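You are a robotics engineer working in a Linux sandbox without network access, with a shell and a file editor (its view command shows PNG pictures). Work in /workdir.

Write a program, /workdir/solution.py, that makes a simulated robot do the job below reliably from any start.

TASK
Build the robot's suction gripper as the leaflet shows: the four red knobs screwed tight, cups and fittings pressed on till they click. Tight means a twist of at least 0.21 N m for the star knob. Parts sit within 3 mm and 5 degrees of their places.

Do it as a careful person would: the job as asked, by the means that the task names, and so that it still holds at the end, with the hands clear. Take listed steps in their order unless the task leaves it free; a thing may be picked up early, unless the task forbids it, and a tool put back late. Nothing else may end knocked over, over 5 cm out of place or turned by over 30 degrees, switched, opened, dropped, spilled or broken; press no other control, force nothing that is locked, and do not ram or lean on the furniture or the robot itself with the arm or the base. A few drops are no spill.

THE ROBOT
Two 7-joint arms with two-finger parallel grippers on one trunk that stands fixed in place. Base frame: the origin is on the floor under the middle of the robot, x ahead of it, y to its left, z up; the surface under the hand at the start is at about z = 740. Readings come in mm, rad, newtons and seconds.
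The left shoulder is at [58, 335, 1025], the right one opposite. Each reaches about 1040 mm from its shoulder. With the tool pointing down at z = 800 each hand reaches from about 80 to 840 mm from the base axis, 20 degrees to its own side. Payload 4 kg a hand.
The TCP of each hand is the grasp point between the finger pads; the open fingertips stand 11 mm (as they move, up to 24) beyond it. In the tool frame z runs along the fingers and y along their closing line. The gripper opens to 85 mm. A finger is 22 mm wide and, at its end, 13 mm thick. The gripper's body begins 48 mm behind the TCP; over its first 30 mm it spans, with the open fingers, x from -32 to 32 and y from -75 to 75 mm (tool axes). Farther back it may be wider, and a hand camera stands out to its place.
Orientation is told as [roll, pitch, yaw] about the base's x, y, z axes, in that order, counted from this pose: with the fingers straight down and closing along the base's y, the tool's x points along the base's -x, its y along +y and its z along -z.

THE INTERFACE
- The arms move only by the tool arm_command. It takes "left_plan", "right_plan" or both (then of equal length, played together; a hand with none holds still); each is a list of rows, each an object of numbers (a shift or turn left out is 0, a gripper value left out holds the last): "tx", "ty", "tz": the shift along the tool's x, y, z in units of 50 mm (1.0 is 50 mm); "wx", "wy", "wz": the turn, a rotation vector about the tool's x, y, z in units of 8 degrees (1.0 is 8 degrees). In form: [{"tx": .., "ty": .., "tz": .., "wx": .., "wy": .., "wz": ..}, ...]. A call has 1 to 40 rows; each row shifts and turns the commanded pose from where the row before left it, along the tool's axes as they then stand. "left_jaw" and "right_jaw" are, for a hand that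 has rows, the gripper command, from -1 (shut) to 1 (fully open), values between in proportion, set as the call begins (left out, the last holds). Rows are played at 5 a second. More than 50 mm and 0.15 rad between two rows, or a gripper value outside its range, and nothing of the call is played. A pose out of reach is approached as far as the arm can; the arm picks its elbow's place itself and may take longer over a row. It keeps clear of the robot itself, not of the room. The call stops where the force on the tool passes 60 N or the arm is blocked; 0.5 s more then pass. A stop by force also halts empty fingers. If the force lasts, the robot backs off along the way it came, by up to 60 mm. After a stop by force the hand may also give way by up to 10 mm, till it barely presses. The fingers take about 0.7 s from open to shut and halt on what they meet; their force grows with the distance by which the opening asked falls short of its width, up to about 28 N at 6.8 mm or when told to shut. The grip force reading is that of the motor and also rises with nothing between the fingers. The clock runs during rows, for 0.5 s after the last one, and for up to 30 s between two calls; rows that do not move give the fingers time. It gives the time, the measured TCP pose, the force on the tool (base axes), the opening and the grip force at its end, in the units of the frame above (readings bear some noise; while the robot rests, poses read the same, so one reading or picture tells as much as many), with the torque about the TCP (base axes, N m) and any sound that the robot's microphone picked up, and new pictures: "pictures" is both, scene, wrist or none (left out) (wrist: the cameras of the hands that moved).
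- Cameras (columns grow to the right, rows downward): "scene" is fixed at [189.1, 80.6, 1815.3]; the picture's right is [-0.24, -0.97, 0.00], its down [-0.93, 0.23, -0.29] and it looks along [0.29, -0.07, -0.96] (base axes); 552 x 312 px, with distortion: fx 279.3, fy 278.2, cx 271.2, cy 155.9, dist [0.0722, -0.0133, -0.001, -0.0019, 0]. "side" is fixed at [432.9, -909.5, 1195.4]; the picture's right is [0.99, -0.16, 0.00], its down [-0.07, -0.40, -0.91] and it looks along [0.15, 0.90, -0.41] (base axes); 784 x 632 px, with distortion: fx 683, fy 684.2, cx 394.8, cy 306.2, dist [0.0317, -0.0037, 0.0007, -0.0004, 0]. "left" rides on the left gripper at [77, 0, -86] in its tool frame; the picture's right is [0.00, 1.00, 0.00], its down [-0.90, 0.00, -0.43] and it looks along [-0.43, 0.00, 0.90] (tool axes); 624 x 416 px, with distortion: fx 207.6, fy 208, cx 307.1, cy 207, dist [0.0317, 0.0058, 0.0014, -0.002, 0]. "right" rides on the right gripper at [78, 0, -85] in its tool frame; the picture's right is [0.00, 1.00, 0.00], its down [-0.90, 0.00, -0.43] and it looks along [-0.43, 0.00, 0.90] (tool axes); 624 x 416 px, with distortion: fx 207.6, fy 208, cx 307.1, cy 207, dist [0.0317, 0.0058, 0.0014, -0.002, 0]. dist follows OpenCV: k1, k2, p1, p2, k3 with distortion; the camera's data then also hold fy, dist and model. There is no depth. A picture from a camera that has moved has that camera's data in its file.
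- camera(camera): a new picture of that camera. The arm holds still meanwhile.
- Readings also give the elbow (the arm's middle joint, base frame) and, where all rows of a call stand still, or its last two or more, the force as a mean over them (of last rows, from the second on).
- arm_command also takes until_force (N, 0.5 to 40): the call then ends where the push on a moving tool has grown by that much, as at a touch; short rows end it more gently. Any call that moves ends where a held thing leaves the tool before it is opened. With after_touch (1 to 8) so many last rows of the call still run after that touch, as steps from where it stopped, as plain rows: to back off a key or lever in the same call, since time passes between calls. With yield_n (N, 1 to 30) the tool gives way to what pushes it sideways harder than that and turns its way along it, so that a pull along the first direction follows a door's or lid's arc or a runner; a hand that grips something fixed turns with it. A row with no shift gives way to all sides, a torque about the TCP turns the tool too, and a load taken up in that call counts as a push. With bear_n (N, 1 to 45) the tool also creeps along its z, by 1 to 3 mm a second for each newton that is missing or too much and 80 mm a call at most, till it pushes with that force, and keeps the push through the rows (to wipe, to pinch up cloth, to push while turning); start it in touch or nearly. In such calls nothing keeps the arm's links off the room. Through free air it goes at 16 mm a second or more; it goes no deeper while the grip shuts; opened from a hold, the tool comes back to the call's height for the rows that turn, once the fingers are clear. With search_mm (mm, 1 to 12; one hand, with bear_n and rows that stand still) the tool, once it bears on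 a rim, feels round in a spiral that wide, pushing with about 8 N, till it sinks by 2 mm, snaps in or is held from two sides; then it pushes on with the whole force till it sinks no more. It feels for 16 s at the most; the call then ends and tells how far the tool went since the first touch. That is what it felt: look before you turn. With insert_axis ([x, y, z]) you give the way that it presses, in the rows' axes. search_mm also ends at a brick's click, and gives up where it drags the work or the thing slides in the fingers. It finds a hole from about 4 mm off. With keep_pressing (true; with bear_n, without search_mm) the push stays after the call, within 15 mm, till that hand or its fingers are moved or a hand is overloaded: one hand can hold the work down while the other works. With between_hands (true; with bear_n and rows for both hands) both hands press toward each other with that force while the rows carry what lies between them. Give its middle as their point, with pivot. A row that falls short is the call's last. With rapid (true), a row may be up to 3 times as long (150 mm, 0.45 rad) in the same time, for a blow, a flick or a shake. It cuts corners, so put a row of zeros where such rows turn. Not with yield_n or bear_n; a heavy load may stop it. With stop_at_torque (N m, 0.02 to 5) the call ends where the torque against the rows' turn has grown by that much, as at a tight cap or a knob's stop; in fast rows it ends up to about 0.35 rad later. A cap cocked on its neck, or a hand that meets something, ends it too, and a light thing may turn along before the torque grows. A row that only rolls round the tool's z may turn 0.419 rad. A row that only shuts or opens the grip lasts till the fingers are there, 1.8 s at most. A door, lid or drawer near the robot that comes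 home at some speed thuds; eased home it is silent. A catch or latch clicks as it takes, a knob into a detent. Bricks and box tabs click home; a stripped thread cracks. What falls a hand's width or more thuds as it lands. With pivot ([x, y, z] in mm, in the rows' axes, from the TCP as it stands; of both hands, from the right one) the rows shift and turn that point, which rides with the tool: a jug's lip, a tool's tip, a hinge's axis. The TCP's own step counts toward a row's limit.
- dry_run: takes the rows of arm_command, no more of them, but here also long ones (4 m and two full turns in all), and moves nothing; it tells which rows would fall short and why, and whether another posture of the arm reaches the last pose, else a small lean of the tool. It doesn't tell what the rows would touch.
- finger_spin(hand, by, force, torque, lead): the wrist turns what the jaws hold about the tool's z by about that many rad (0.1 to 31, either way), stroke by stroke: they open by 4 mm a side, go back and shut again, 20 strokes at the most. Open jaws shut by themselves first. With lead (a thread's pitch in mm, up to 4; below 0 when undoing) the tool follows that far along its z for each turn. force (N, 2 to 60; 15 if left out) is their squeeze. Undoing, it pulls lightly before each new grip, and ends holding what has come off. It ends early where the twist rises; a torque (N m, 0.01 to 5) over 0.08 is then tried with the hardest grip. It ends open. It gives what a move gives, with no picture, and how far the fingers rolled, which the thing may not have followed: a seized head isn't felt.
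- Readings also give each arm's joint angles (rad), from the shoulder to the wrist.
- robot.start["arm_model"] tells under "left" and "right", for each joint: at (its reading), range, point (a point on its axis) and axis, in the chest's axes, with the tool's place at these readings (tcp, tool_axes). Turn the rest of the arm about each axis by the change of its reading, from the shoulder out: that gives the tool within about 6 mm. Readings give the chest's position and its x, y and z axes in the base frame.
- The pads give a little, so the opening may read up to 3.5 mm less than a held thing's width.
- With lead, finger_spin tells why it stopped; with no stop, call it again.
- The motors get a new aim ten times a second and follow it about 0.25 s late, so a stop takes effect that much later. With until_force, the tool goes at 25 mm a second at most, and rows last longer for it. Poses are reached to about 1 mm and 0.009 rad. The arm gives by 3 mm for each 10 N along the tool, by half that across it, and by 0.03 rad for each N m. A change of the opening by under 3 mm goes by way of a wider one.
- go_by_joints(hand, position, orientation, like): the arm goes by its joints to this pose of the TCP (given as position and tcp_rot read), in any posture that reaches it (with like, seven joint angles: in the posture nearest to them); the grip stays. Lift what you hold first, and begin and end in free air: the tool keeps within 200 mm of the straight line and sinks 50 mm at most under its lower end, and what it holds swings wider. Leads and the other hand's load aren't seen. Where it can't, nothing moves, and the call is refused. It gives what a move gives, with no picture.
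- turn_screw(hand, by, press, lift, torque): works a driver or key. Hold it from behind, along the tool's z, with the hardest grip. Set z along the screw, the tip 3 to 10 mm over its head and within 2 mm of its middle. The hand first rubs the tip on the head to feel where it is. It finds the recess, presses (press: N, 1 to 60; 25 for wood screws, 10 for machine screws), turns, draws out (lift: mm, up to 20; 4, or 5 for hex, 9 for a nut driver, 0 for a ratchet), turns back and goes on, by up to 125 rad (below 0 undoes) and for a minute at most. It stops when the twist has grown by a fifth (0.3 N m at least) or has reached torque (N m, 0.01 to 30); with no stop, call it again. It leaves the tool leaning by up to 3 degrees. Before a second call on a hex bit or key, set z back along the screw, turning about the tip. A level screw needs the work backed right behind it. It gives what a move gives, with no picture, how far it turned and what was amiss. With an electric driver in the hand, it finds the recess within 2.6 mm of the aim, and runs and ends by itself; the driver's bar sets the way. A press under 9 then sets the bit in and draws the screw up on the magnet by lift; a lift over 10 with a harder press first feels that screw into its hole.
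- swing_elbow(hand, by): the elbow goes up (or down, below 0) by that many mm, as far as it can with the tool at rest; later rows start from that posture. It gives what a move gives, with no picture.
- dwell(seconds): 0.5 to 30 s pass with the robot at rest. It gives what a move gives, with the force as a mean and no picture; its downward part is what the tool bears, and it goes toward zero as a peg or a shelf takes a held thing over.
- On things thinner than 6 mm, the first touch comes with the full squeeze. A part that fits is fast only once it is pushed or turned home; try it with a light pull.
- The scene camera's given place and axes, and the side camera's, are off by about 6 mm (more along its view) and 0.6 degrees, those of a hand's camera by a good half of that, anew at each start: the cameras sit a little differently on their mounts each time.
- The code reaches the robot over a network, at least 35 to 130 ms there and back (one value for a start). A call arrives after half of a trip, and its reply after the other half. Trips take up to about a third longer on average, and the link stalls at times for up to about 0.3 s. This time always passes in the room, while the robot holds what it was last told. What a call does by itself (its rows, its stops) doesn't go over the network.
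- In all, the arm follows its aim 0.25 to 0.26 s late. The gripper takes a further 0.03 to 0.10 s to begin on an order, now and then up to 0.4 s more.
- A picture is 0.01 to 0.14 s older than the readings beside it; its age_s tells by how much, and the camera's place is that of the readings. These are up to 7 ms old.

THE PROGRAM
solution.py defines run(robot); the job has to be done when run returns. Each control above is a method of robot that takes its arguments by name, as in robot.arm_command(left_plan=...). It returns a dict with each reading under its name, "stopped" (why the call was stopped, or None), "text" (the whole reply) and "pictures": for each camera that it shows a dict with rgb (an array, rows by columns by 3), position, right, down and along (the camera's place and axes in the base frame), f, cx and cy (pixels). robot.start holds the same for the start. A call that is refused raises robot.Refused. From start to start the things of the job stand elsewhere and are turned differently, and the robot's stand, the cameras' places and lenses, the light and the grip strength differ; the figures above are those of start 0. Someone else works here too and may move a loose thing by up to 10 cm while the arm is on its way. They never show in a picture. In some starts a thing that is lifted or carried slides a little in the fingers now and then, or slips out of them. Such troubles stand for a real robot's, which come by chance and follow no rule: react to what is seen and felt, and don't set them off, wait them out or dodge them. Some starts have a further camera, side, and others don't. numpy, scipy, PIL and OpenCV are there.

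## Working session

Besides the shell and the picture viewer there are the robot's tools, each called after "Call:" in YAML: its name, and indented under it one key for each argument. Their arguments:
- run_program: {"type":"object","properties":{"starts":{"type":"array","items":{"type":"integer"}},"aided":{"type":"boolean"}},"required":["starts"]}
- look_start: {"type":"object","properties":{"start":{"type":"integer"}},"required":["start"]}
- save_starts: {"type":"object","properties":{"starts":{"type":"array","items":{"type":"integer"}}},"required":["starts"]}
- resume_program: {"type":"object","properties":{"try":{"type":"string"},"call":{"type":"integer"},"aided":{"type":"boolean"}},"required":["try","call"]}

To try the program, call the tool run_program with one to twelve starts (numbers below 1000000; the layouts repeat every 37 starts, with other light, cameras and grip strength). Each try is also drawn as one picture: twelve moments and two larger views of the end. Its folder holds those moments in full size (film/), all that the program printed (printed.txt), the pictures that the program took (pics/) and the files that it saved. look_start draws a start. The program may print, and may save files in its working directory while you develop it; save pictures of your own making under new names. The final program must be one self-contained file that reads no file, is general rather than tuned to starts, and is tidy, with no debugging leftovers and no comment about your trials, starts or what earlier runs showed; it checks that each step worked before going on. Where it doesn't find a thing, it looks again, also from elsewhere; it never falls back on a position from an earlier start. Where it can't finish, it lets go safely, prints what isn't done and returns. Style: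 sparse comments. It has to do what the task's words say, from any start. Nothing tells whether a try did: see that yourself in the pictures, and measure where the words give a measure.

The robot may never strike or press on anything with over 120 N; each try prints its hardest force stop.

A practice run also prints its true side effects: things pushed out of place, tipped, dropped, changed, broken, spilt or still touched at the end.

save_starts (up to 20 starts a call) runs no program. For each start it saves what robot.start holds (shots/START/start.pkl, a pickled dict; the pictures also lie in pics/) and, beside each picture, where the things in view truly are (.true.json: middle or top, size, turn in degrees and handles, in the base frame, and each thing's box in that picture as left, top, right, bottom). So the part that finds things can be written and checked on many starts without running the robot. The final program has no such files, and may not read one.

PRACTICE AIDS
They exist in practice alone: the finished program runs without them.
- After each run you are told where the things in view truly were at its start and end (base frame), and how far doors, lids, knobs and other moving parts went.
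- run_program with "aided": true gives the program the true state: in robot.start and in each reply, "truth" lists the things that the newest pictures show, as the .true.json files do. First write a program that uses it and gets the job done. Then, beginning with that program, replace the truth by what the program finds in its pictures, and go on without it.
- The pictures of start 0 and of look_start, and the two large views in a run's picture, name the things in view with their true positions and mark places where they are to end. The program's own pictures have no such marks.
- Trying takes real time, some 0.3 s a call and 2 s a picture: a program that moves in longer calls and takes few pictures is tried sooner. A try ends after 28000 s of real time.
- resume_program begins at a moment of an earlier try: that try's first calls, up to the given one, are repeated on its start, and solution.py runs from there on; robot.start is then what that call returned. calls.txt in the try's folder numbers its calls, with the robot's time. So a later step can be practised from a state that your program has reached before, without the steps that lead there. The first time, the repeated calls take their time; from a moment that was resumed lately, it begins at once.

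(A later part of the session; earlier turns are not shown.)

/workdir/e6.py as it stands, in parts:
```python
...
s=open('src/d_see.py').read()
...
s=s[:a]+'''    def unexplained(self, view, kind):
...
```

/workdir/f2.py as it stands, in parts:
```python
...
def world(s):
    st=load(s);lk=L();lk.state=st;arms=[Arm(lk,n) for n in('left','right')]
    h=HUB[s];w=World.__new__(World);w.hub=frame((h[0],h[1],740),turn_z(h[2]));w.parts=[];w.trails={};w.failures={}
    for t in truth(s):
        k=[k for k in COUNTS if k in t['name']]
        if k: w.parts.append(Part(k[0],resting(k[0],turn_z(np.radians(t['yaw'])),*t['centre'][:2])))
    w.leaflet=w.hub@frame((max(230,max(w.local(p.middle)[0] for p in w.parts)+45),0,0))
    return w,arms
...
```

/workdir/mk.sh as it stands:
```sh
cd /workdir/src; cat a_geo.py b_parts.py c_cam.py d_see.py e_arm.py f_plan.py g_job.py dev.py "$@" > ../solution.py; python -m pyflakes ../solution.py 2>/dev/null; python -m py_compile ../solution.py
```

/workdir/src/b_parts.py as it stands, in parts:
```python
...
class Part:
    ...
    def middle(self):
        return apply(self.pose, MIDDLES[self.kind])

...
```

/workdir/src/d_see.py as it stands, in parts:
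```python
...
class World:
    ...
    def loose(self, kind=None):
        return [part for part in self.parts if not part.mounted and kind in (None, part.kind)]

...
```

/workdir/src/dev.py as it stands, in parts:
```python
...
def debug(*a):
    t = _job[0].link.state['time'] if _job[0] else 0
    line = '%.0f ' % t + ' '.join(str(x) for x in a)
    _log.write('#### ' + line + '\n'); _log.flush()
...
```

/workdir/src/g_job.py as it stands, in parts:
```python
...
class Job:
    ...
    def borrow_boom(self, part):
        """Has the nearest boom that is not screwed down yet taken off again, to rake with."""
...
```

```bash
cd /workdir && cat src/dev.py src/t_pop.py src/t_unw.py; cat lg.sh; sed -n 1,420p src/f_plan.py
```

```text
# ---- development wrapper
import pickle, time
np.set_printoptions(suppress=True, precision=2, linewidth=200)
_look, _n = Arm.look, [0]
def _save(self, *a, **k):
    v = _look(self, *a, **k)
    pickle.dump(dict(pic=self.link.state['pictures'][self.name], tool=v.tool, opening=v.opening, arm=self.name, mount=self.mount,
                     given=self.given_mount, truth=self.link.state.get('truth')), open(f'v{_n[0]:03d}.pkl', 'wb'))
    _n[0] += 1
    return v
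Arm.look = _save
_call = Link.call
LIMIT = [3400]
_log = open('log.txt', 'w')
def _logged(self, control, **a):
    try: r = _call(self, control, **a)
    except Trouble as t:
        debug('PRINT REFUSED', str(t)[:200]); raise
    if r.get('time', 0) > LIMIT[0]: raise SystemError('time limit')
    h = a.get('hand') or ('left' if 'left_plan' in a else 'right')
    opts = {k: (round(v, 2) if isinstance(v, float) else v) for k, v in a.items() if not k.endswith('plan')}
    if 'left_position' in r:
        _log.write(f"{r['time']} {control[:6]} {h[0]} n{len(a.get(h + '_plan', []))} {opts} p{r[h + '_position']} r{r[h + '_tcp_rot']} F{r[h + '_contact_force']} Tz{r[h + '_torque'][2]} w{r[h + '_grip_width']} j{np.round(r[h + '_joint angles'], 1).tolist()} v{_n[0]}\n")
    for l in r['text'].split('\n'):
        if not l.startswith(('left_', 'right_', 'time', 'chest')) and 'joints allow a turn' not in l and l.strip(): _log.write('    | ' + l[:260] + '\n')
    _log.flush()
    return r
Link.call = _logged

_job = [None]
def debug(*a):
    t = _job[0].link.state['time'] if _job[0] else 0
    line = '%.0f ' % t + ' '.join(str(x) for x in a)
    _log.write('#### ' + line + '\n'); _log.flush()
_print = print
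def print(*a):
    _print(*a); debug('PRINT', *a)
_init = Job.__init__
def _init2(self, robot):
    _init(self, robot); _job[0] = self
Job.__init__ = _init2
_pick = Job.pick
def _pick2(self, plan):
    debug('pick', plan.part.kind, plan.arm.name, 'cost %.1f' % plan.cost, 'lean %.0f' % np.degrees(lean_of(plan.part.pose @ plan.hold)), plan.way_out)
    _pick(self, plan)
Job.pick = _pick2
_chk = Job.check_hold
def _chk2(self):
    h = self.held.hold
    r = _chk(self)
    T = [t for t in (self.link.state.get('truth') or []) if self.held.part.kind in t['name']]
    if T:
        p = self.held.part; top = SKINS[p.kind][:, 2].max()
        m = apply(self.held.arm.pose @ inverse(h), UP * top / 2)
        t = min(T, key=lambda t: length(np.array(t['centre']) - m))
        debug('truth-in-hand (tool axes)', (np.array(t['centre']) - m) @ self.held.arm.pose[:3, :3])
    return r
Job.check_hold = _chk2
_run = run
def run(robot):
    t0 = time.time()
    try:
        _run(robot)
    except Exception:
        import traceback; e = traceback.format_exc(); print(e[-60:] if 'SystemError' in e else e[-1200:])
    j = _job[0]
    if j.world: pickle.dump(j.world.hub, open('hub.pkl', 'wb')); pickle.dump({a.name: a.mount for a in j.arms}, open('mounts.pkl', 'wb'))
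    print('real %.0f sim %.0f cpu %.0f' % (time.time() - t0, j.link.state['time'], time.process_time()))
def _build2(self):
    self.survey = lambda: None
    Job.survey(self); self.slots = self.slots[12:]
    _build0(self)
    out = []
    for slot in [self.slots[2], self.slots[0], self.slots[3]]:
        w, h, d = GRIPS[slot.kind]
        holds = make_holds(w, YAWS, [0], [(0, 0, h)], [(0, d)])
        c = [(strain(a, slot.pose @ hh) + crowding(least_gap(slot.pose @ hh, RISE, swept_hand(w, w + 14), self.world.bodies(slot.part))[0]), a, hh) for a in self.arms for hh in holds]
        _, arm, hold = min(c, key=SCORE); seat = slot.pose @ hold
        self.go(arm, shifted(seat, UP * 50)); arm.set_jaws(w + 14); arm.move(seat, step=10); arm.set_jaws(0)
        p = self.link.pops
        for k in range(1, 9):
            arm.move(shifted(seat, UP * 1.5 * k))
            if self.link.pops > p: break
        arm.move(shifted(seat, UP * 2)); arm.set_jaws(w + 14); arm.shift(UP * 50)
        out.append(f"{slot.kind} {self.link.snaps}/{self.link.pops} t{self.link.state['time']:.0f}")
        _build0(self)
        out.append(f"-> {self.link.snaps}/{self.link.pops} d{self.doubts} t{self.link.state['time']:.0f}")
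    print(' | '.join(out))
_build0 = Job.build
Job.build = _build2

def run(robot):
    link = Link(robot)
    arm = Arm(link, "right")
    arm.move(at_height(arm.aim, TABLE + 350), arm.rest_pose())
    def go(pose, like):
        e = Rotation.from_matrix(pose[:3, :3] @ TOOL_DOWN).as_euler("xyz").tolist()
        try:
            link.call("go_by_joints", hand=arm.name, position=pose[:3, 3].tolist(), orientation=e, like=like)
            arm.aim = arm.pose
            return True
        except Trouble as t:
            return False
    plain = [-0.75, 0.4, 0, 1.4, 0, 1.4, -1]
    rest = arm.rest_pose()
    rng = np.random.default_rng(int(abs(link.state["left_position"][0])))
    for k in range(6):
        bad = [-0.1, 0.5, 1.2, 1.2, 2.7, -1.8, -1.6] if k % 2 == 0 else (np.array([-0.5, 0.4, 0.4, 1.3, 2.9, -1.6, -1.8]) + rng.normal(0, 0.4, 7)).tolist()
        ok = False
        for g in (rest, shifted(rest, UP * 80), shifted(rest, heading(-0.75) * 100), rest @ frame(axes=turn_z(1))):
            if go(g, bad):
                ok = True
                break
        arm.move(rest)
        j = arm.read("joint angles")
        res = []
        t0 = link.state["time"]
        for name, g, like in (("same", arm.pose, plain), ("own", arm.pose, [*j[:4], j[4] - np.pi * np.sign(j[4]), -j[5], j[6] - np.pi * np.sign(j[6])]),
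                        ("up", shifted(rest, UP * 80), plain), ("out", shifted(rest, heading(-0.75) * 100), plain)):
            res.append((name, go(g, [float(x) for x in like])))
            if res[-1][1]:
                break
        print(ok, np.round(j, 1).tolist(), res, np.round(arm.read("joint angles"), 1).tolist(), round(link.state["time"] - t0))
        arm.move(rest)
# lg.sh run t0 [n]
grep '^####' runs/$1/log.txt | awk -v a=$2 '$2>=a' | grep -v 'truth-in\|in-hand\|slid [a-z]* [-0-9]\|confirm' | cut -c6- | sed -E 's/\[array.*//; s/(\.[0-9])[0-9]+/\1/g; s/  +/ /g; s/PRINT //; s/; trying again//; s/\[0\. 0\. 0\.\]//; s/step [a-z]+ /> /; s/\[ /[/g; s/ \]/]/g; s/the //' | cut -c1-110 | head -${3:-30}


# ---------------------------------------------------------------- planning

Plan = namedtuple("Plan", "cost arm part hold width opening skew way_out place")
Stroke = namedtuple("Stroke", "plan poses")

# For a grip from above: the width, the height at which the pads meet the part, and how far behind the fingertips.
GRIPS = {"boom": (22, 13.4, 4.6), "knob": (27, 15, 7), "cup": (39.5, 29, 18), "filter": (28, 21, 12),
         "ejector": (24, 21, 10), "silencer": (17, 27, 12), "sensor": (19, 32, 13)}
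# Where along a part it may be gripped, and at what cost: held far from its hole, a boom pivots when it meets the stud.
ALONG = {"boom": {-27: 0, -40: 0.3, -16: 1, 12: 9}, "ejector": {0: 0, -14: 0.6, 14: 0.6}}
MOST_TWIST, MOST_LEAN, STROKE, APPROACH = 2.45, 1.24, 4 * np.pi / 3, 65.0
YAWS = np.array([frame(axes=turn_z(k * np.pi / 12)) for k in range(24)])
ON_SIDE = frame(axes=turn([np.pi / 2, 0, 0])) @ YAWS[::12]
RISE = UP * np.array([0, 10, 20, 32, 45, 60, 80])[:, None]


class Slot:
    """Where a part belongs: on the hub or on another slot's part. It first touches entry mm higher."""

    def __init__(self, kind, base, position, entry, yaw=0.0):
        self.kind, self.base, self.entry, self.part = kind, base, entry, None
        self.offset = frame(position, turn_z(yaw))

    @property
    def pose(self):
        base = self.base
        if isinstance(base, Slot):
            base = base.part.pose if base.part else base.pose
        return base @ self.offset

    def bodies(self):
        return [(solid, self.pose) for solid in SHAPES[self.kind]]

    def push_pose(self, axes):
        """The pose of the tool with these axes whose shut fingertips rest on the fitted part."""
        top = apply(self.pose, {"boom": (-54, 0, 16), "ejector": (-14, 0, 31)}.get(self.kind, 2 * MIDDLES[self.kind]))
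        return frame(top - axes @ (np.clip(-100 * axes[2, 0], -10, 10), 0, fingertip(0)), axes)


def leaflet_steps(hub):
    booms = [Slot("boom", hub, heading(a) * (STUD_RADIUS + 37) + UP * PLATE_TOP, 24, a) for a in DIAGONALS]
    knobs = [Slot("knob", hub, heading(a) * STUD_RADIUS + UP * 82, 2) for a in DIAGONALS]
    cups = [Slot("cup", boom, (38, 0, 21), 10) for boom in booms]
    ejector = Slot("ejector", hub, (0, 0, PLATE_TOP), 9, -np.pi / 2)
    return [*booms, *knobs, *cups, Slot("filter", hub, (60, 0, PLATE_TOP), 11), ejector,
            Slot("silencer", ejector, (18, 0, 31), 10), Slot("sensor", hub, (-60, 0, PLATE_TOP), 10)]


def make_holds(width, facings, pitches, contacts, offsets):
    """Poses of the tool in a part's frame: every facing, pitch, point of contact and place of that on the pads."""
    axes = facings[:, None, :3, :3] @ turn(np.outer(pitches, [0, 1, 0])) @ TOOL_DOWN
    on_pad = np.array([(side, 0, fingertip(width) - depth) for side, depth in offsets])
    holds = np.tile(np.eye(4), (len(facings), len(pitches), len(contacts), len(offsets), 1, 1))
    holds[..., :3, :3] = axes[:, :, None, None]
    holds[..., :3, 3] = np.array(contacts, float)[:, None] - np.einsum("fpij,oj->fpoi", axes, on_pad)[:, :, None]
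    return holds.reshape(-1, 4, 4)


def faces(kind):
    """The ways to clasp a part: width, frames whose y is the closing line, and points of contact."""
    width = GRIPS[kind][0]
    if kind == "boom":
        return [(width, YAWS[::12], [(x, 0, z) for x in (-46, -25, 0, 25, 46) for z in (5, 11)]),
                (16, ON_SIDE, [(x, y, 8) for x in (-40, -15, 10) for y in (-5, 5)])]
    if kind == "ejector":
        return [(width, YAWS[::12], [(x, 0, z) for x in (-22, 0, 22) for z in (7, 15, 24)]),
                (60, YAWS[6::12], [(0, y, z) for y in (-4, 4) for z in (10, 20)]),
                (31, ON_SIDE, [(x, y, 15.5) for x in (-20, -4) for y in (-4, 4)])]
    heights = {"knob": (9.5, 13, 17), "cup": (29,), "filter": (9, 21, 37),
               "silencer": (9, 20, 32), "sensor": (10, 24, 39)}
    other = (18, YAWS, [(0, 0, 3), (0, 0, 6)]) if kind == "cup" else (2 * MIDDLES[kind][2], ON_SIDE, [MIDDLES[kind]])
    return [(width, YAWS, [(0, 0, z) for z in heights[kind]]), other]


def swept_hand(width, opening):
    shut = hand_balls(width)
    return np.vstack([hand_balls(opening), shut[shut[:, 2] > 10]])


def least_gap(poses, ways, balls, bodies, cap=8.0, floor=TABLE):
    """The least gap over each pose shifted by each of the ways."""
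    moved = np.repeat(np.reshape(poses, (-1, 1, 4, 4)), np.shape(ways)[-2], 1)
    moved[..., :3, 3] += ways
    return gaps(moved, balls, bodies, cap, floor).reshape(moved.shape[:2]).min(1)


def backwards(poses, distances):
    return -poses[..., None, :3, 2] * np.array(distances)[:, None]


def lean_of(poses):
    return np.arccos(np.clip(-poses[..., 2, 2], -1, 1))


def strain(arm, poses, wanted_twist=0.0):
    """How awkward poses are for an arm; infinite where it cannot take them."""
    spare, twist = arm.spare_reach(poses), arm.twist(poses)
    cost = 0.25 * (twist - wanted_twist) ** 2 + np.clip(1 - spare / 25, 0, 1) * 2
    return np.where((spare > 0) & (abs(twist) < MOST_TWIST) & (lean_of(poses) < MOST_LEAN), cost, np.inf)


def crowding(gap):
    return np.where(gap > 2.5, np.maximum(7 - gap, 0) * 0.5, np.inf)


def direct_plans(part, slot, arms, bodies):
    """Ways to take an upright part from above straight to its slot, the best first."""
    kind = part.kind
    if not part.upright or part.level > TABLE or least_gap(part.pose, RISE[1:], part_balls(kind), bodies)[0] < 4:
        return []
    width, height, depth = GRIPS[kind]
    balls, symmetric = swept_hand(width, width + 14), kind not in OBLONG
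    alongs = {along: cost for along, cost in ALONG.get(kind, {0: 0}).items() if cost < 2 + 4 * part.moves}
    facings = YAWS[::1 if kind in ROUND else 2 if symmetric else 12]
    plans = []
    for pitch, along in itertools.product([0] if kind == "knob" else [0, -0.2, 0.2, -0.4, 0.4, -0.6, 0.6], alongs):
        if plans and min(plan.cost for plan in plans) < 2.5 + 6 * abs(pitch):
            break
        holds = make_holds(width, facings, [pitch], [(along, 0, height)], [(0, depth)])
        places = slot.pose @ (YAWS @ holds[0] if symmetric else holds)
        costs = []
        for poses, wanted in ((part.pose @ holds, STROKE * 0.4), (places, STROKE / 2)):
            cost = np.array([strain(arm, poses, wanted * (kind == "knob")) for arm in arms])
            usable = np.isfinite(cost).any(0)
            if usable.any():
                ways = np.concatenate([backwards(poses[usable], RISE[1:, 2]), np.tile(RISE, (usable.sum(), 1, 1))], 1)
                cost[:, usable] += crowding(least_gap(poses[usable], ways[:, -7 if pitch == 0 else 0:], balls, bodies))
            costs.append(cost)
        if kind == "knob":
            costs[0] += 1.5 * (np.arange(len(holds)) % 2)
        for arm, pick, place in zip(arms, *costs):
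            for i in np.argsort(pick)[:4]:
                j = place.argmin() if symmetric else i
                cost = pick[i] + place[j] + 6 * abs(pitch) + alongs[along]
                if np.isfinite(cost):
                    fitted = places[j] @ inverse(holds[i])
                    plans.append(Plan(cost, arm, part, holds[i], width, width + 14, 0.0, 0 * UP, fitted))
    return sorted(plans, key=lambda plan: plan.cost)


def disorder(kind, axes):
    """How many times a part with these axes has to be turned over before it stands upright."""
    up = axes[..., 2, :3]
    twice = (up[..., 2] < -0.6) | ((kind == "boom") & (abs(up[..., 1]) > 0.7))
    return np.where(up[..., 2] > 0.9, 0, 1 + twice)


def grip_pose(part, hold, skew):
    """Where the tool grips; with a skew it is turned about the vertical, and the part turns as the jaws shut."""
    tool = part.pose @ hold
    turned = frame(axes=turn_z(skew)) @ tool
    turned[..., 3] += (tool - turned) @ [0, 0, 12, 1]
    return turned


def loose_plans(part, arms, bodies):
    """Ways to take a part at any tilt of the hand: first to turn it nearer to upright, then to move it as it lies."""
    now = disorder(part.kind, part.pose)
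    return (turning_plans(part, arms, bodies, now - 1) if now else []) + turning_plans(part, arms, bodies, now)


def turning_options(part, arms, bodies, goal):
    """Grips that are free, and from which the part can be set down with no more disorder than the goal."""
    kind, pitches = part.kind, np.radians(np.arange(-180, 180, 10))
    as_it_lies = 0 < disorder(kind, part.pose) == goal
    turnable = kind == "boom" or as_it_lies and abs(part.pose[2, 2]) < 0.7  # by the jaws, and only across its width
    for width, facings, contacts in faces(kind):
        skews = (0, 0.45, -0.45, 0.85, -0.85) if turnable and width <= GRIPS[kind][0] else (0,)
        holds = make_holds(width, facings, pitches, contacts, [(0, 10), (0, 4), (-7, 4), (7, 4)])
        base = np.tile([0, 0.5, 1, 1], len(holds) // 4) + 0.01 * length(holds[:, :3, 3] - MIDDLES[kind])
< truncated lines 301-309 >
... | (lean_of(places) > MOST_LEAN)] = np.inf
            before = poses @ frame(-UP * APPROACH)
            costs = np.array([cost + np.where(arm.spare_reach(before) > 0, strain(arm, poses), np.inf) for arm in arms])
            opening = min(width + 10 - part.daring * 1.6 + (60 if kind == "boom" else 40) * abs(skew), 85)
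            balls, usable = swept_hand(width, opening), np.flatnonzero(np.isfinite(costs).any(0))
            usable = usable[gaps(places[usable], balls, []) > (1 if goal else 3)]
            for some in (balls[::9], balls):
                usable = usable[gaps(poses[usable], some, bodies, cap=3.0) + part.daring > 2.5]
            for (arm, cost), i in itertools.product(zip(arms, costs), usable):
                if np.isfinite(cost[i]):
                    place = resting(kind, rest[i, :3, :3], 0, 0)
                    yield Plan(cost[i], arm, part, holds[i], width, opening, skew, None, place)


def turning_plans(part, arms, bodies, goal, most=20):
    plans = []
    for plan in sorted(turning_options(part, arms, bodies, goal), key=lambda plan: plan.cost)[:15 * most]:
        if len(plans) >= 6 and plan.cost > min(other.cost for other in plans) + 0.5 or len(plans) >= most:
            break
        tool = grip_pose(part, plan.hold, plan.skew)
        gap = least_gap(tool, backwards(tool, (0, 12, 25, 45, 70)), swept_hand(plan.width, plan.opening), bodies)[0]
        cost = plan.cost + crowding(gap + part.daring)
        way = way_out(plan, bodies) if np.isfinite(cost) else None
        if way is not None:
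            plans.append(plan._replace(cost=float(cost), way_out=way))
    return sorted(plans, key=lambda plan: plan.cost)[:8]


def loaded_hand(kind, hold, width):
    return np.vstack([hand_balls(width), part_balls(kind, inverse(hold))])


def way_out(plan, bodies):
    """The level shift that takes a held part to where it can be lifted."""
    part = plan.part
    tools = [shifted(grip_pose(part, plan.hold, plan.skew * share), UP * 2.5) for share in (0, 0.5, 1)]
    swing = gaps(tools, part_balls(part.kind, inverse(plan.hold)), bodies, cap=0.0)
    if swing.min() < swing[0] - 3 - part.daring:
        return None
    tool, balls = tools[-1], loaded_hand(part.kind, plan.hold, plan.width)
    least = min(gaps(tool, balls, bodies)[0], 2.0) - 0.8 - part.daring
    if least_gap(tool, RISE[1:], balls, bodies)[0] > (3 - part.daring if part.level == TABLE else least):
        return 0 * UP
    for far in (20, 35, 50, 70, 100):
        ways = YAWS[:, :3, 0] * far
        ends = np.array([shifted(tool, way) for way in ways])
        room = least_gap(ends, RISE[1:], balls, bodies, 10.0) + np.minimum(plan.arm.spare_reach(ends), 0)
        for i in np.argsort(-room)[:6]:
            if room[i] > 7 and least_gap(tool, np.linspace(0 * UP, ways[i], 12), balls, bodies)[0] > least:
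                return ways[i]
    return None


def rake_strokes(part, booms, arms, world, bodies_without):
    """Ways to draw a part from under the plate with the side of a boom that is held by one end."""
    local = world.local(part.middle)
    axis = abs(local[:2]).argmax()
    outward = world.hub[:3, axis] * np.sign(local[axis])
    need = max(PLATE_HALF + 30 - abs(local[axis]), 25)
    skin = apply(part.pose, SKINS[part.kind])
    options = []
    for end, pitch, facing in itertools.product((1, -1), (0, -0.25, 0.25, -0.5, 0.5, -0.75, 0.75), YAWS[::12]):
        hold = make_holds(22, facing[None], [pitch], [(44 * end, 0, 12)], [(0, 6)])[0]
        for angle, short, side in itertools.product(np.arange(-1.0, 1.01, 0.125), (False, True), (1, -1)):
            push = turn_z(angle) @ outward
            ahead = np.cross(UP, push) * side
            overlap = min(7, ((skin - part.middle) @ ahead).min() + 30) if short else 14
            tip = part.middle + push * (((skin - part.middle) @ push).min() - 14) + ahead * overlap
            start = frame((*(tip - ahead * 55)[:2], TABLE), turn_z(bearing(ahead * -end))) @ hold
            entry = next(far for far in range(20, 400, 10) if world.off_plate(tip - ahead * far) > 22)
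            poses = np.array([shifted(start, -ahead * entry), start, shifted(start, push * (need / np.cos(angle) + 3))])
            for arm in arms:
                cost = strain(arm, poses).max() + 3 * angle ** 2 + 3 * abs(pitch) + short + (end < 0)
                if np.isfinite(cost):
                    options += [(cost + (0.15 - 0.06 * part.failures) * height, arm, hold, frame(UP * height) @ poses)
                                for height in (4, 11.5, 13.7, 16)]
    strokes, picks = [], {}
    for cost, arm, hold, poses in sorted(options, key=SCORE):
        if (arm, id(hold)) not in picks:
            costs = [strain(arm, boom.pose @ hold)
                     + crowding(least_gap(boom.pose @ hold, RISE, swept_hand(22, 36), bodies_without(boom))[0])
                     + crowding(least_gap(boom.pose, RISE[1:], part_balls("boom"), bodies_without(boom))[0])
                     for boom in booms]
            picks[arm, id(hold)] = booms[np.argmin(costs)] if booms and np.isfinite(min(costs)) else None
        boom = picks[arm, id(hold)]
        if boom is None:
            continue
        bodies, balls = bodies_without(boom, part), loaded_hand("boom", hold, 22)
        first, start, last = poses[:, :3, 3]
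        ways = np.vstack([np.linspace(first, start, 9), np.linspace(start, last, 6), first + RISE]) - start
        others = [body for body in bodies if body[0] not in HUB_TOP + HUB_FOOT]
        if (gaps(poses[1], balls, bodies, cap=4.0)[0] > 2.2 and least_gap(poses[1], ways, balls, bodies)[0] > 2.2
                and least_gap(poses[1], ways, balls, others, floor=0)[0] > 6 - part.daring
                and least_gap(poses[1], ways[:9], balls, part.bodies())[0] > 1.5
                and least_gap(part.pose, UP * 11 + np.linspace(0 * UP, last - start, 5), part_balls(part.kind),
                              [body for body in bodies if body[0] not in HUB_TOP])[0] > 1):
            plan = Plan(cost, arm, boom, hold, 22, 36, 0.0, 0 * UP, resting("boom", np.eye(3), 0, 0))
            strokes.append(Stroke(plan, poses))
            if len(strokes) == 4:
                break
    return strokes


def free_places(world, slots, arms, plan, slot, avoid):
    """Clear places, the nearest first, where a held part can be set down; at first only such as suit its next move."""
    arm, part, kind = plan.arm, plan.part, plan.part.kind
    bodies = world.bodies(part) + [body for later in slots if not later.part for body in later.bodies()]
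    turns = disorder(kind, plan.place)
    x, y = np.mgrid[TABLE_NEAR:TABLE_FAR:25, -TABLE_SIDE:TABLE_SIDE:25].reshape(2, -1)
    spots = apply(world.hub, np.stack([x, y, 0 * x + 12], 1))
    radius = length((SKINS[kind] - MIDDLES[kind])[:, :2]).max()
    room = distances(spots, bodies, cap=200.0) - radius
    usable = world.on_table(spots, radius + 35) & (room > 32) & (np.hypot(x, y) > 215 + radius)
    cost = length(spots - arm.pose[:3, 3]) + 0.4 * np.hypot(x, y) + 5 * np.maximum((130 if turns else 60) - room, 0)
    cost += 3 * np.maximum(TABLE_NEAR + 130 - x, 0) + 1000 * ~world.on_table(spots, radius + 80) * bool(turns)
    cost -= 2 * distances(spots, world.leaflet_bodies(), cap=130.0 + radius)
    above = np.array([frame(spot, TOOL_DOWN) for spot in spots])
    able = [other for other in arms if slot and other.spare_reach(frame(slot.pose[:3, 3] + UP * 30, TOOL_DOWN)) > 0]
    cost -= 2 * np.minimum(np.max([other.spare_reach(above) for other in able or arms], 0), 40)
    for other in avoid:
        cost += 1000 * (length(spots - other.middle) < 230 + radius)
    balls, tried, spare = swept_hand(plan.width, plan.opening), [part.middle] * bool(turns or part.moves > 1), []

    def drawback(place):
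        there = Part(kind, place)
        there.moves = 2
        if turns:
            return 10 * (3 - len(turning_plans(there, arms, world.bodies(part), turns - 1, most=3)))
        if slot:
            return min((other.cost for other in direct_plans(there, slot, arms, world.bodies(part))), default=99)
        return 0

    for spot in spots[usable][np.argsort(cost[usable])]:
        if len(spare) > 100 or any(length(spot - other) < 60 for other in tried):
            continue
        places = frame((*spot[:2], 0)) @ YAWS @ resting(kind, plan.place[:3, :3], 0, 0)
        tools = places @ plan.hold
        costs = strain(arm, tools)
        order = [i for i in np.argsort(costs + 0.3 * wrap(yaw_of(tools) - yaw_of(arm.pose)) ** 2) if costs[i] < 4]
        for i in order[:21:3] if turns or kind in OBLONG else order[:3]:
            ways = np.vstack([backwards(tools[i], (0, 25, 50)), RISE[2::2]])
            if least_gap(tools[i], ways, balls, bodies, 14.0)[0] >= min(gaps(tools[i], balls, [])[0], 12) - 0.1:
                tried.append(spot)
                spare.append((drawback(places[i]), places[i]))
                if spare[-1][0] < 9:
                    yield spare.pop()[1]
                    break
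    yield from (place for _, place in sorted(spare, key=SCORE))


def lifting_spots(start, goal, hub):
    """Where to lift a part over the hub, the safest first: dropped from high up, it may roll off the table."""
    here, there = apply(inverse(hub), [start[:3, 3], goal[:3, 3]])[:, :2]
    spots = np.vstack([here, np.mgrid[-60:121:30, 160:251:30].reshape(2, -1).T * [1, np.sign(here[1])]])
    rising, crossing = np.exp((TABLE_NEAR - np.array([spots[:, 0], (spots[:, 0] + there[0]) / 2])) / 130) + 0.1
    risk = 100 * rising + length(spots - there) * crossing + 0.06 * length(spots - here)
    return [frame(apply(hub, (*spots[i], start[2, 3] - TABLE)), goal[:3, :3])
            for i in np.argsort(risk) if risk[i] <= risk[0]]


def routes(arm, goal, balls, bodies, hub, loaded):
    """Clear ways from the arm's aim to a goal, the lowest first: up, across and down."""
    start = arm.aim

    def gap(first, *goals):
        poses = np.array(arm.path(goals, 12, 0.1, first))
        in_reach = arm.spare_reach(poses).min() > min(arm.spare_reach(start), 0) - 12
        return gaps(poses, balls, bodies).min() if in_reach else -np.inf

    def late_lifts():
        spots = (spot for spot in lifting_spots(start, goal, hub) if gap(spot, at_height(spot, goal[2, 3] + 50)) > 14)
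        for first, spot in itertools.product((0, 20, 40), itertools.islice(spots, 7)):
            low = [shifted(pose, UP * first) for pose in (start, spot)]
            highs = ([at_height(pose, goal[2, 3] + second) for pose in (spot, goal)] for second in (0, 25, 50))
            if gap(start, low[0]) > leave and gap(*low) > 14:
                yield from ([*low, *high, goal] for high in highs if gap(*high) > 14 and gap(high[1], goal) > arrive)

    leave, arrive = np.minimum(gaps([start, goal], balls, bodies), 2.5) - 2
    if loaded and goal[2, 3] > start[2, 3] + 45:
        yield from itertools.islice(late_lifts(), 2)
    if gap(start, goal) > 14:
        yield [goal]
    middle = apply(inverse(hub), (start[:3, 3] + goal[:3, 3]) / 2)
    for lift in (0, 25, 50, 80, 120, 170, 230, 290):
        z = min(max(start[2, 3], goal[2, 3]) + lift, TABLE + 380)
        up, over = arm.within_reach(at_height(start, z)), arm.within_reach(at_height(goal, z))
        if gap(start, up) > leave and gap(over, goal) > arrive:
            spot = apply(hub, (max(middle[0] - 130, -60 if loaded else -np.inf), middle[1], z - TABLE))
            detour = frame(spot, tool_axes(arm.easy_yaw(spot) + (arm.twist(up) + arm.twist(over)) / 2))
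            straightened = [frame(pose[:3, 3], tool_axes(yaw_of(pose))) for pose in (up, over) if lean_of(pose) > 0.3]
            for between in ([], [detour], straightened)[:3 if straightened else 2]:
                across = [arm.within_reach(pose) for pose in between] + [over]
                if gap(up, *across) > 14:
                    yield [up, *across, goal]


def visibility(arm, poses, points, hub):
    """How well the hand's camera would show each point from each pose of the tool, from 0 to 1."""
    cameras = poses @ arm.mount
    local = (points - cameras[:, None, :3, 3]) @ cameras[:, :3, :3]
    u, v = np.moveaxis(arm.lens.project(local, np.eye(4)).astype(int), -1, 0)
    clear = grow(np.pad(arm.lens.hand, 1, constant_values=1), 18) == 0
    seen = clear[np.clip(v, 0, len(clear) - 1), np.clip(u, 0, clear.shape[1] - 1)] & (local[..., 2] > 60)
    eyes, points = apply(inverse(hub), cameras[:, :3, 3])[:, None], apply(inverse(hub), points)
    for z in (PLATE_UNDER, PLATE_TOP):
        crossing = points + (eyes - points) * ((z - points[:, 2]) / (eyes[..., 2] - points[:, 2]))[..., None]
        seen &= (abs(crossing[..., :2]).max(-1) > PLATE_HALF + 2) | (points[:, 2] > z)
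    return seen * np.clip(1.5 - length(local) / 380, 0.05, 1)


def in_sight(eye, points, world):
    """Which points are not hidden from an eye by the parts that are fitted."""
    ways = (eye - points) / length(eye - points)[:, None]
    samples = points + ways * np.arange(14, 150, 9.0)[:, None, None]
    bodies = [body for part in world.parts if part.mounted for body in part.bodies()]
    return distances(samples.reshape(-1, 3), bodies, cap=3.0).reshape(samples.shape[:2]).min(0) > 2


def viewpoints(arm, points, weights, world, random, earlier=None):
    """Poses of the tool with their worth for a look at the weighted points, from another side than an earlier eye."""
    count = 1500
    focus = points[random.choice(len(points), count, p=weights / weights.sum())]
    azimuth, zenith = random.uniform(-np.pi, np.pi, count), random.uniform(0.45, 1.15, count)
    outward = np.stack([np.cos(azimuth), np.sin(azimuth), 0 * azimuth], 1)
    sight = outward * np.sin(zenith)[:, None] + UP * np.cos(zenith)[:, None]
    lean = np.maximum(zenith - random.uniform(0.3, 0.9, count), 0)
    poses = np.tile(np.eye(4), (count, 1, 1))
    yaws = azimuth + np.pi + random.uniform(-0.9, 0.9, count)
    poses[:, :3, :3] = tool_axes(yaws[:, None], np.cross(UP, outward) * lean[:, None])
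    poses[:, :3, 3] = focus + sight * random.uniform(160, 340, (count, 1)) - poses[:, :3, :3] @ arm.mount[:3, 3]
    worth = np.exp(-0.05 * strain(arm, poses) - 0.15 * lean - length(poses[:, :3, 3] - arm.aim[:3, 3]) / 4000)
    if earlier is not None:
        worth *= np.minimum(length(sight - (earlier - focus) / length(earlier - focus)[:, None]), 0.9) ** 2
    usable = np.flatnonzero(worth)[:400]
    usable = usable[gaps(poses[usable], hand_balls(85), world.bodies(), cap=25.0) > 22]
    poses, chief = poses[usable], np.argsort(-weights)[:500]
    shown = visibility(arm, poses, points[chief], world.hub) * weights[chief] * worth[usable, None]
    choices = [(shown[i] @ in_sight((poses[i] @ arm.mount)[:3, 3], points[chief], world), arm, poses[i])
               for i in np.argsort(-shown.sum(1))[:40]]
    return [choice for choice in sorted(choices, key=SCORE, reverse=True)[:5] if choice[0] > 0]
```

```bash
cd /workdir && cat > src/t_borrow.py <<'EOF'

_step0 = Job.step
def _step2(self, slot):
    if slot is self.slots[4] and not hasattr(self, 'tested'):
        self.tested = True
        far = max(self.world.loose(), key=lambda p: p.middle[0])
        before = [s.part for s in self.slots[:4]]
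        self.borrow_boom(far)
        boom = [b for b, s in zip(before, self.slots) if not s.part][0]
        debug('BORROW TEST', boom.middle, boom.level, boom.upright)
        return
    _step0(self, slot)
Job.step = _step2
EOF
sh mk.sh t_borrow.py; grep -n "class Part" -A42 src/d_see.py src/b_parts.py | head -70
```

```text
src/b_parts.py:93:class Part:
src/b_parts.py-94-    def __init__(self, kind, pose, sureness=0.0):
src/b_parts.py-95-        self.kind, self.pose, self.sureness = kind, pose, sureness
src/b_parts.py-96-        self.mounted, self.examined, self.failures, self.moves = False, True, 0, 0
src/b_parts.py-97-        self.meant_for = None
src/b_parts.py-98-
src/b_parts.py-99-    @property
src/b_parts.py-100-    def middle(self):
src/b_parts.py-101-        return apply(self.pose, MIDDLES[self.kind])
src/b_parts.py-102-
src/b_parts.py-103-    @property
src/b_parts.py-104-    def level(self):
src/b_parts.py-105-        """The height of what it lies on: the table, the plate or something on the plate."""
src/b_parts.py-106-        lowest = apply(self.pose, SKINS[self.kind])[:, 2].min()
src/b_parts.py-107-        return lowest if lowest > PLATE_LEVEL + 8 else PLATE_LEVEL if self.middle[2] > PLATE_LEVEL else TABLE
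src/b_parts.py-108-
src/b_parts.py-109-    @property
src/b_parts.py-110-    def daring(self):
src/b_parts.py-111-        """How much of the usual clearance is given up once attempts on this part have failed."""
src/b_parts.py-112-        return 0.75 * np.clip(self.failures - 1, 0, 4)
src/b_parts.py-113-
src/b_parts.py-114-    @property
src/b_parts.py-115-    def upright(self):
src/b_parts.py-116-        return self.pose[2, 2] > 0.97
src/b_parts.py-117-
src/b_parts.py-118-    def bodies(self):
src/b_parts.py-119-        return [(solid, self.pose) for solid in SHAPES[self.kind]]
src/b_parts.py-120-
src/b_parts.py-121-
src/b_parts.py-122-def fingertip(opening):
src/b_parts.py-123-    """How far the fingertips stand beyond the TCP."""
src/b_parts.py-124-    return np.sqrt(57.5 ** 2 - (opening / 2 - 5.7) ** 2) - 33.1
src/b_parts.py-125-
src/b_parts.py-126-
src/b_parts.py-127-def hand_pieces(opening):
src/b_parts.py-128-    """One half of the hand as groups of balls (x, y, z, radius) in the tool's frame."""
src/b_parts.py-129-    tip, y = fingertip(opening), opening / 2
src/b_parts.py-130-    pad = [(x, y + d, tip - s, 0) for x in (-11, 11) for d in (0, 7) for s in np.arange(0, 39, 4.0)]
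src/b_parts.py-131-    pad += [(x, y + d, tip, 0) for x in (-5.5, 0, 5.5) for d in (0, 7)]
src/b_parts.py-132-    pad += [(0, y + 3.5, tip - s, 3.5) for s in (8, 16, 24, 32)]
src/b_parts.py-133-    back = [(k * (7 + s / 7.5), y + 10 + s * 0.49, tip - s, 0) for k in (-1, 0, 1) for s in np.linspace(6, 45, 9)]
src/b_parts.py-134-    back += [(k * 7, y + d, tip - 49, 6.5) for k in (-1, 1) for d in (8, 17, 26)]
src/b_parts.py-135-    link = [(k * 14, (y + 7.5) * (1 - f) + 13.2 * f, (tip - 44.5) * (1 - f) - 77.5 * f, 6)
```

Call:
run_program:
  starts: [315,313,292,278]
  aided: true

```text
start 315: the program ran to its end; ended at 1403 s after 653 calls; force stops 0; side effects: none; picture: runs/045_start315/film.png
truly, at the start (base frame, mm): gripper boom middle [760.0, 301.0, 755.0], turned 174.0 degrees; gripper boom middle [601.0, 224.0, 755.0], turned 55.0 degrees; gripper boom middle [746.0, -55.0, 755.0], turned -90.0 degrees; gripper boom middle [826.0, 175.0, 755.0], turned 116.0 degrees; star knob middle [719.0, 130.0, 750.0], turned -175.0 degrees; bellows cup middle [494.0, -508.0, 755.0], turned 109.0 degrees; star knob middle [494.0, 25.0, 750.0], turned -178.0 degrees; bellows cup middle [595.0, -506.0, 755.0], turned 14.0 degrees; star knob middle [422.0, 129.0, 750.0], turned -64.0 degrees; bellows cup middle [481.0, -251.0, 755.0], turned -41.0 degrees; star knob middle [553.0, 41.0, 750.0], turned -125.0 degrees; bellows cup middle [668.0, -246.0, 755.0], turned -159.0 degrees; vacuum filter middle [621.0, -313.0, 761.0], turned 147.0 degrees; vacuum ejector middle [779.0, -441.0, 760.0], turned 6.0 degrees; exhaust silencer middle [465.0, -159.0, 759.0], turned 69.0 degrees; panel sensor middle [758.0, -208.0, 763.0], turned 28.0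 degrees
truly, at the end (base frame, mm): gripper boom middle [530.0, -20.0, 815.0], turned 135.0 degrees; gripper boom middle [689.0, -21.0, 815.0], turned 45.0 degrees; gripper boom middle [689.0, -179.0, 815.0], turned -45.0 degrees; gripper boom middle [531.0, -179.0, 815.0], turned -135.0 degrees; star knob middle [557.0, -47.0, 826.0], turned 170.0 degrees; bellows cup middle [503.0, 7.0, 836.0], turned 169.0 degrees; star knob middle [557.0, -153.0, 826.0], turned 157.0 degrees; bellows cup middle [504.0, -207.0, 836.0], turned 59.0 degrees; star knob middle [663.0, -153.0, 826.0], turned -110.0 degrees; bellows cup middle [717.0, -206.0, 836.0], turned -71.0 degrees; star knob middle [663.0, -47.0, 826.0], turned -57.0 degrees; bellows cup middle [717.0, 6.0, 836.0], turned 172.0 degrees; vacuum filter middle [670.0, -100.0, 821.0], turned -168.0 degrees; vacuum ejector middle [610.0, -100.0, 821.0], turned -90.0 degrees; exhaust silencer middle [610.0, -118.0, 851.0], turned 101.0 degrees; panel sensor middle [550.0, -100.0, 824.0], turned 88.0 degrees
the boom is not as it was; trying again.
The gripper is built.
real 996 sim 1403 cpu 83

start 313: the program ran to its end; ended at 1557 s after 738 calls; force stops 0; side effects: none; picture: runs/045_start313/film.png
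truly, at the start (base frame, mm): gripper boom middle [613.0, 317.0, 755.0], turned -47.0 degrees; gripper boom middle [736.0, 326.0, 755.0], turned 3.0 degrees; gripper boom middle [751.0, 460.0, 755.0], turned -79.0 degrees; gripper boom middle [482.0, 323.0, 755.0], turned -168.0 degrees; star knob middle [816.0, 129.0, 750.0], turned 19.0 degrees; bellows cup middle [531.0, -10.0, 755.0], turned 0.0 degrees; star knob middle [483.0, 51.0, 750.0], turned 82.0 degrees; bellows cup middle [682.0, 93.0, 755.0], turned 101.0 degrees; star knob middle [782.0, 58.0, 750.0], turned 75.0 degrees; bellows cup middle [595.0, -276.0, 755.0], turned -143.0 degrees; star knob middle [586.0, 218.0, 750.0], turned 119.0 degrees; bellows cup middle [580.0, -145.0, 755.0], turned -120.0 degrees; vacuum filter middle [485.0, -178.0, 761.0], turned 147.0 degrees; vacuum ejector middle [705.0, -270.0, 760.0], turned 143.0 degrees; exhaust silencer middle [472.0, -263.0, 759.0], turned 156.0 degrees; panel sensor middle [803.0, -220.0, 763.0], turned 99.0 degrees
truly, at the end (base frame, mm): gripper boom middle [531.0, -29.0, 815.0], turned -135.0 degrees; gripper boom middle [689.0, 130.0, 815.0], turned 46.0 degrees; gripper boom middle [689.0, -29.0, 815.0], turned -45.0 degrees; gripper boom middle [531.0, 128.0, 815.0], turned 135.0 degrees; star knob middle [557.0, 103.0, 826.0], turned 6.0 degrees; bellows cup middle [503.0, 156.0, 836.0], turned 106.0 degrees; star knob middle [663.0, -3.0, 826.0], turned 135.0 degrees; bellows cup middle [503.0, -57.0, 836.0], turned 103.0 degrees; star knob middle [557.0, -3.0, 826.0], turned 81.0 degrees; bellows cup middle [717.0, -56.0, 836.0], turned -8.0 degrees; star knob middle [663.0, 103.0, 826.0], turned 128.0 degrees; bellows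 cup middle [717.0, 158.0, 836.0], turned -105.0 degrees; vacuum filter middle [670.0, 50.0, 821.0], turned 147.0 degrees; vacuum ejector middle [610.0, 50.0, 821.0], turned -90.0 degrees; exhaust silencer middle [610.0, 32.0, 851.0], turned -166.0 degrees; panel sensor middle [550.0, 50.0, 824.0], turned -9.0 degrees
the sensor slid in the fingers; trying again.
The gripper is built.
real 1084 sim 1557 cpu 87

start 292: the program ran to its end; ended at 1329 s after 672 calls; force stops 0; side effects: none; picture: runs/045_start292/film.png
truly, at the start (base frame, mm): gripper boom middle [669.0, -195.0, 755.0], turned -101.0 degrees; gripper boom middle [823.0, -110.0, 755.0], turned -38.0 degrees; gripper boom middle [803.0, -276.0, 755.0], turned -146.0 degrees; gripper boom middle [998.0, -343.0, 755.0], turned 129.0 degrees; star knob middle [658.0, -374.0, 750.0], turned 107.0 degrees; bellows cup middle [487.0, -680.0, 755.0], turned 23.0 degrees; star knob middle [657.0, -570.0, 750.0], turned 142.0 degrees; bellows cup middle [476.0, -358.0, 755.0], turned 101.0 degrees; star knob middle [423.0, -648.0, 750.0], turned 88.0 degrees; bellows cup middle [541.0, -749.0, 755.0], turned 101.0 degrees; star knob middle [557.0, -338.0, 750.0], turned -63.0 degrees; bellows cup middle [496.0, -803.0, 755.0], turned -137.0 degrees; vacuum filter middle [444.0, -556.0, 761.0], turned -57.0 degrees; vacuum ejector middle [444.0, -760.0, 760.0], turned 87.0 degrees; exhaust silencer middle [353.0, -409.0, 759.0], turned 18.0 degrees; panel sensor middle [331.0, -571.0, 763.0], turned -99.0 degrees
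truly, at the end (base frame, mm): gripper boom middle [649.0, -466.0, 815.0], turned 0.0 degrees; gripper boom middle [537.0, -355.0, 815.0], turned 90.0 degrees; gripper boom middle [537.0, -578.0, 815.0], turned -90.0 degrees; gripper boom middle [426.0, -467.0, 815.0], turned -180.0 degrees; star knob middle [612.0, -467.0, 826.0], turned 138.0 degrees; bellows cup middle [537.0, -617.0, 836.0], turned 8.0 degrees; star knob middle [537.0, -542.0, 826.0], turned 123.0 degrees; bellows cup middle [688.0, -466.0, 836.0], turned 131.0 degrees; star knob middle [537.0, -392.0, 826.0], turned 96.0 degrees; bellows cup middle [537.0, -316.0, 836.0], turned 131.0 degrees; star knob middle [462.0, -467.0, 826.0], turned -47.0 degrees; bellows cup middle [387.0, -467.0, 836.0], turned -115.0 degrees; vacuum filter middle [580.0, -509.0, 821.0], turned -72.0 degrees; vacuum ejector middle [537.0, -467.0, 821.0], turned -135.0 degrees; exhaust silencer middle [525.0, -479.0, 851.0], turned 19.0 degrees; panel sensor middle [495.0, -424.0, 824.0], turned -69.0 degrees
the boom was not gripped; trying again.
the ejector slipped out of the fingers; trying again.
The gripper is built.
real 927 sim 1329 cpu 83

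start 278: the program ran to its end; ended at 1428 s after 660 calls; force stops 0; side effects: none; picture: runs/045_start278/film.png
truly, at the start (base frame, mm): gripper boom middle [760.0, 301.0, 755.0], turned 174.0 degrees; gripper boom middle [601.0, 224.0, 755.0], turned 55.0 degrees; gripper boom middle [746.0, -55.0, 755.0], turned -90.0 degrees; gripper boom middle [826.0, 175.0, 755.0], turned 116.0 degrees; star knob middle [719.0, 130.0, 750.0], turned -175.0 degrees; bellows cup middle [494.0, -508.0, 755.0], turned 109.0 degrees; star knob middle [494.0, 25.0, 750.0], turned -178.0 degrees; bellows cup middle [595.0, -506.0, 755.0], turned 14.0 degrees; star knob middle [422.0, 129.0, 750.0], turned -64.0 degrees; bellows cup middle [481.0, -251.0, 755.0], turned -41.0 degrees; star knob middle [553.0, 41.0, 750.0], turned -125.0 degrees; bellows cup middle [667.0, -246.0, 755.0], turned -159.0 degrees; vacuum filter middle [621.0, -313.0, 761.0], turned 147.0 degrees; vacuum ejector middle [779.0, -441.0, 760.0], turned 6.0 degrees; exhaust silencer middle [465.0, -159.0, 759.0], turned 69.0 degrees; panel sensor middle [758.0, -208.0, 763.0], turned 28.0 degrees
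truly, at the end (base frame, mm): gripper boom middle [531.0, -21.0, 815.0], turned 135.0 degrees; gripper boom middle [689.0, -21.0, 815.0], turned 45.0 degrees; gripper boom middle [689.0, -179.0, 815.0], turned -45.0 degrees; gripper boom middle [531.0, -180.0, 815.0], turned -135.0 degrees; star knob middle [557.0, -47.0, 826.0], turned 172.0 degrees; bellows cup middle [504.0, 6.0, 836.0], turned 170.0 degrees; star knob middle [557.0, -153.0, 826.0], turned 160.0 degrees; bellows cup middle [503.0, -207.0, 836.0], turned 59.0 degrees; star knob middle [663.0, -153.0, 826.0], turned -119.0 degrees; bellows cup middle [717.0, -206.0, 836.0], turned -71.0 degrees; star knob middle [663.0, -47.0, 826.0], turned -50.0 degrees; bellows cup middle [716.0, 6.0, 836.0], turned 171.0 degrees; vacuum filter middle [670.0, -100.0, 821.0], turned -167.0 degrees; vacuum ejector middle [610.0, -100.0, 821.0], turned -89.0 degrees; exhaust silencer middle [610.0, -118.0, 851.0], turned 111.0 degrees; panel sensor middle [550.0, -100.0, 824.0], turned 59.0 degrees
the boom was not gripped; trying again.
The gripper is built.
real 988 sim 1428 cpu 81
```

```bash
cd /workdir; for r in 315 313 292 278; do echo "== $r"; t=$(grep 'BORROW' runs/045_start$r/log.txt | awk '{print $2}'); sh lg.sh 045_start$r $t 9; grep -c REFUSED runs/045_start$r/log.txt; grep -c 'go_by_' runs/045_start$r/log.txt;  done; sh lg.sh 045_start315 0 24
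```

```text
== 315
438 BORROW TEST [689.4 -178.8 809.3] 800.0 True
438 > boom [79.2 -79.2 69.3] blocked 1
448 pick boom right cost 1.2 lean 0 
480 settle boom 10167.0 6592.8 10244.2 [0. 0. 1.] [-0.0 -0.0 1.] 
480 > boom [-85.3 -274.3 9.4] blocked 0
487 pick boom right cost 2.6 lean 0 
508 touch [0.2 -0.0 0.3] [-2.2 -0.6 3.2]
513 mounted boom 0.8 0.6
520 push [1.1 0.4 -0.3] [-0.1 0.5 0.7] 0
0
0
== 313
527 BORROW TEST [689.7 -28.8 809.3] 800.0 True
527 > boom [79.2 -79.2 69.3] blocked 1
531 pick boom left cost 1.3 lean 20 
554 > boom [-113.7 299.6 9.4] blocked 0
556 pick boom left cost 2.5 lean 0 
579 touch [-0.7 0.5 0.0] [1. -2.8 1.4]
584 mounted boom 0.8 0.7
591 push [0.9 1.4 -0.2] [-0.4 0.8 1.2] 0
593 > knob [-22.0 167.6 10.] blocked 0
0
0
== 292
441 BORROW TEST [649.5 -466.1 809.3] 800.0 True
441 > boom [79.2 79.2 69.3] blocked 1
444 pick boom right cost 0.8 lean 0 
465 > boom [-9.9 274.0 9.4] blocked 0
467 pick boom right cost 2.1 lean 0 
488 touch [-0.2 -0.2 2.2] [0.5 0.3 0.2]
492 mounted boom 0.8 0.6
499 push [0.2 0.5 -0.3] [-0.7 -0.1 3.1] 0
500 > knob [20.9 149.4 10.] blocked 0
0
0
== 278
471 BORROW TEST [689.4 -179.0 809.3] 800.0 True
471 > boom [79.2 -79.2 69.3] blocked 1
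481 pick boom right cost 1.2 lean 0 
504 > boom [-85.3 -275.6 9.4] blocked 0
506 pick boom right cost 2.6 lean 0 
528 touch [-0.0 0.1 0.0] [-0.8 -0.5 2.4]
533 mounted boom 0.8 0.6
540 push [-0.3 -1.1 -0.1] [-1.4 -0.8 0.1] 0
542 > knob [-55.7 141.0 10.] blocked 0
0
0
100 > boom [218.3 276.2 9.4] blocked 4
126 pick boom left cost 2.6 lean 20 
148 > sensor [147.5 -107.4 23.5] blocked 3
157 pick sensor right cost 0.2 lean 10 
178 > boom [134.7 44.4 9.4] blocked 2
188 pick boom left cost 4.9 lean 50 
213 > knob [-115.9 124.9 10.] blocked 1
219 pick knob left cost 0.2 lean 0 
238 > boom [-7.9 325.4 9.4] blocked 0
242 pick boom left cost 5.1 lean 0 
264 touch [0.2 -0.6 -0.1] [-1.4 0.5 2.6]
269 mounted boom 0.8 0.6
277 push [0.3 -0.1 -0.2] [0. -0.4 0.8] 0
279 > boom [-82.5 -274.8 9.4] blocked 0
287 pick boom right cost 2.5 lean 0 
289 forget boom [-82.5 -274.8 9.4]
289 boom is not as it was.
293 found boom [-100.1 -323.5 9.4] 0.3
303 settle boom 7436.2 4796.5 7476.1 [0. 0. 1.] [0.0 -0.0 1.] 
303 > boom [-100.2 -322.7 9.4] blocked 0
314 pick boom right cost 2.5 lean 0 
336 touch [0.0 0.0 0.2] [1.1 0.6 2.]
340 mounted boom 0.8 0.6
347 push [0.0 0.3 -0.5] [-0.7 -0.4 1.] 0
```

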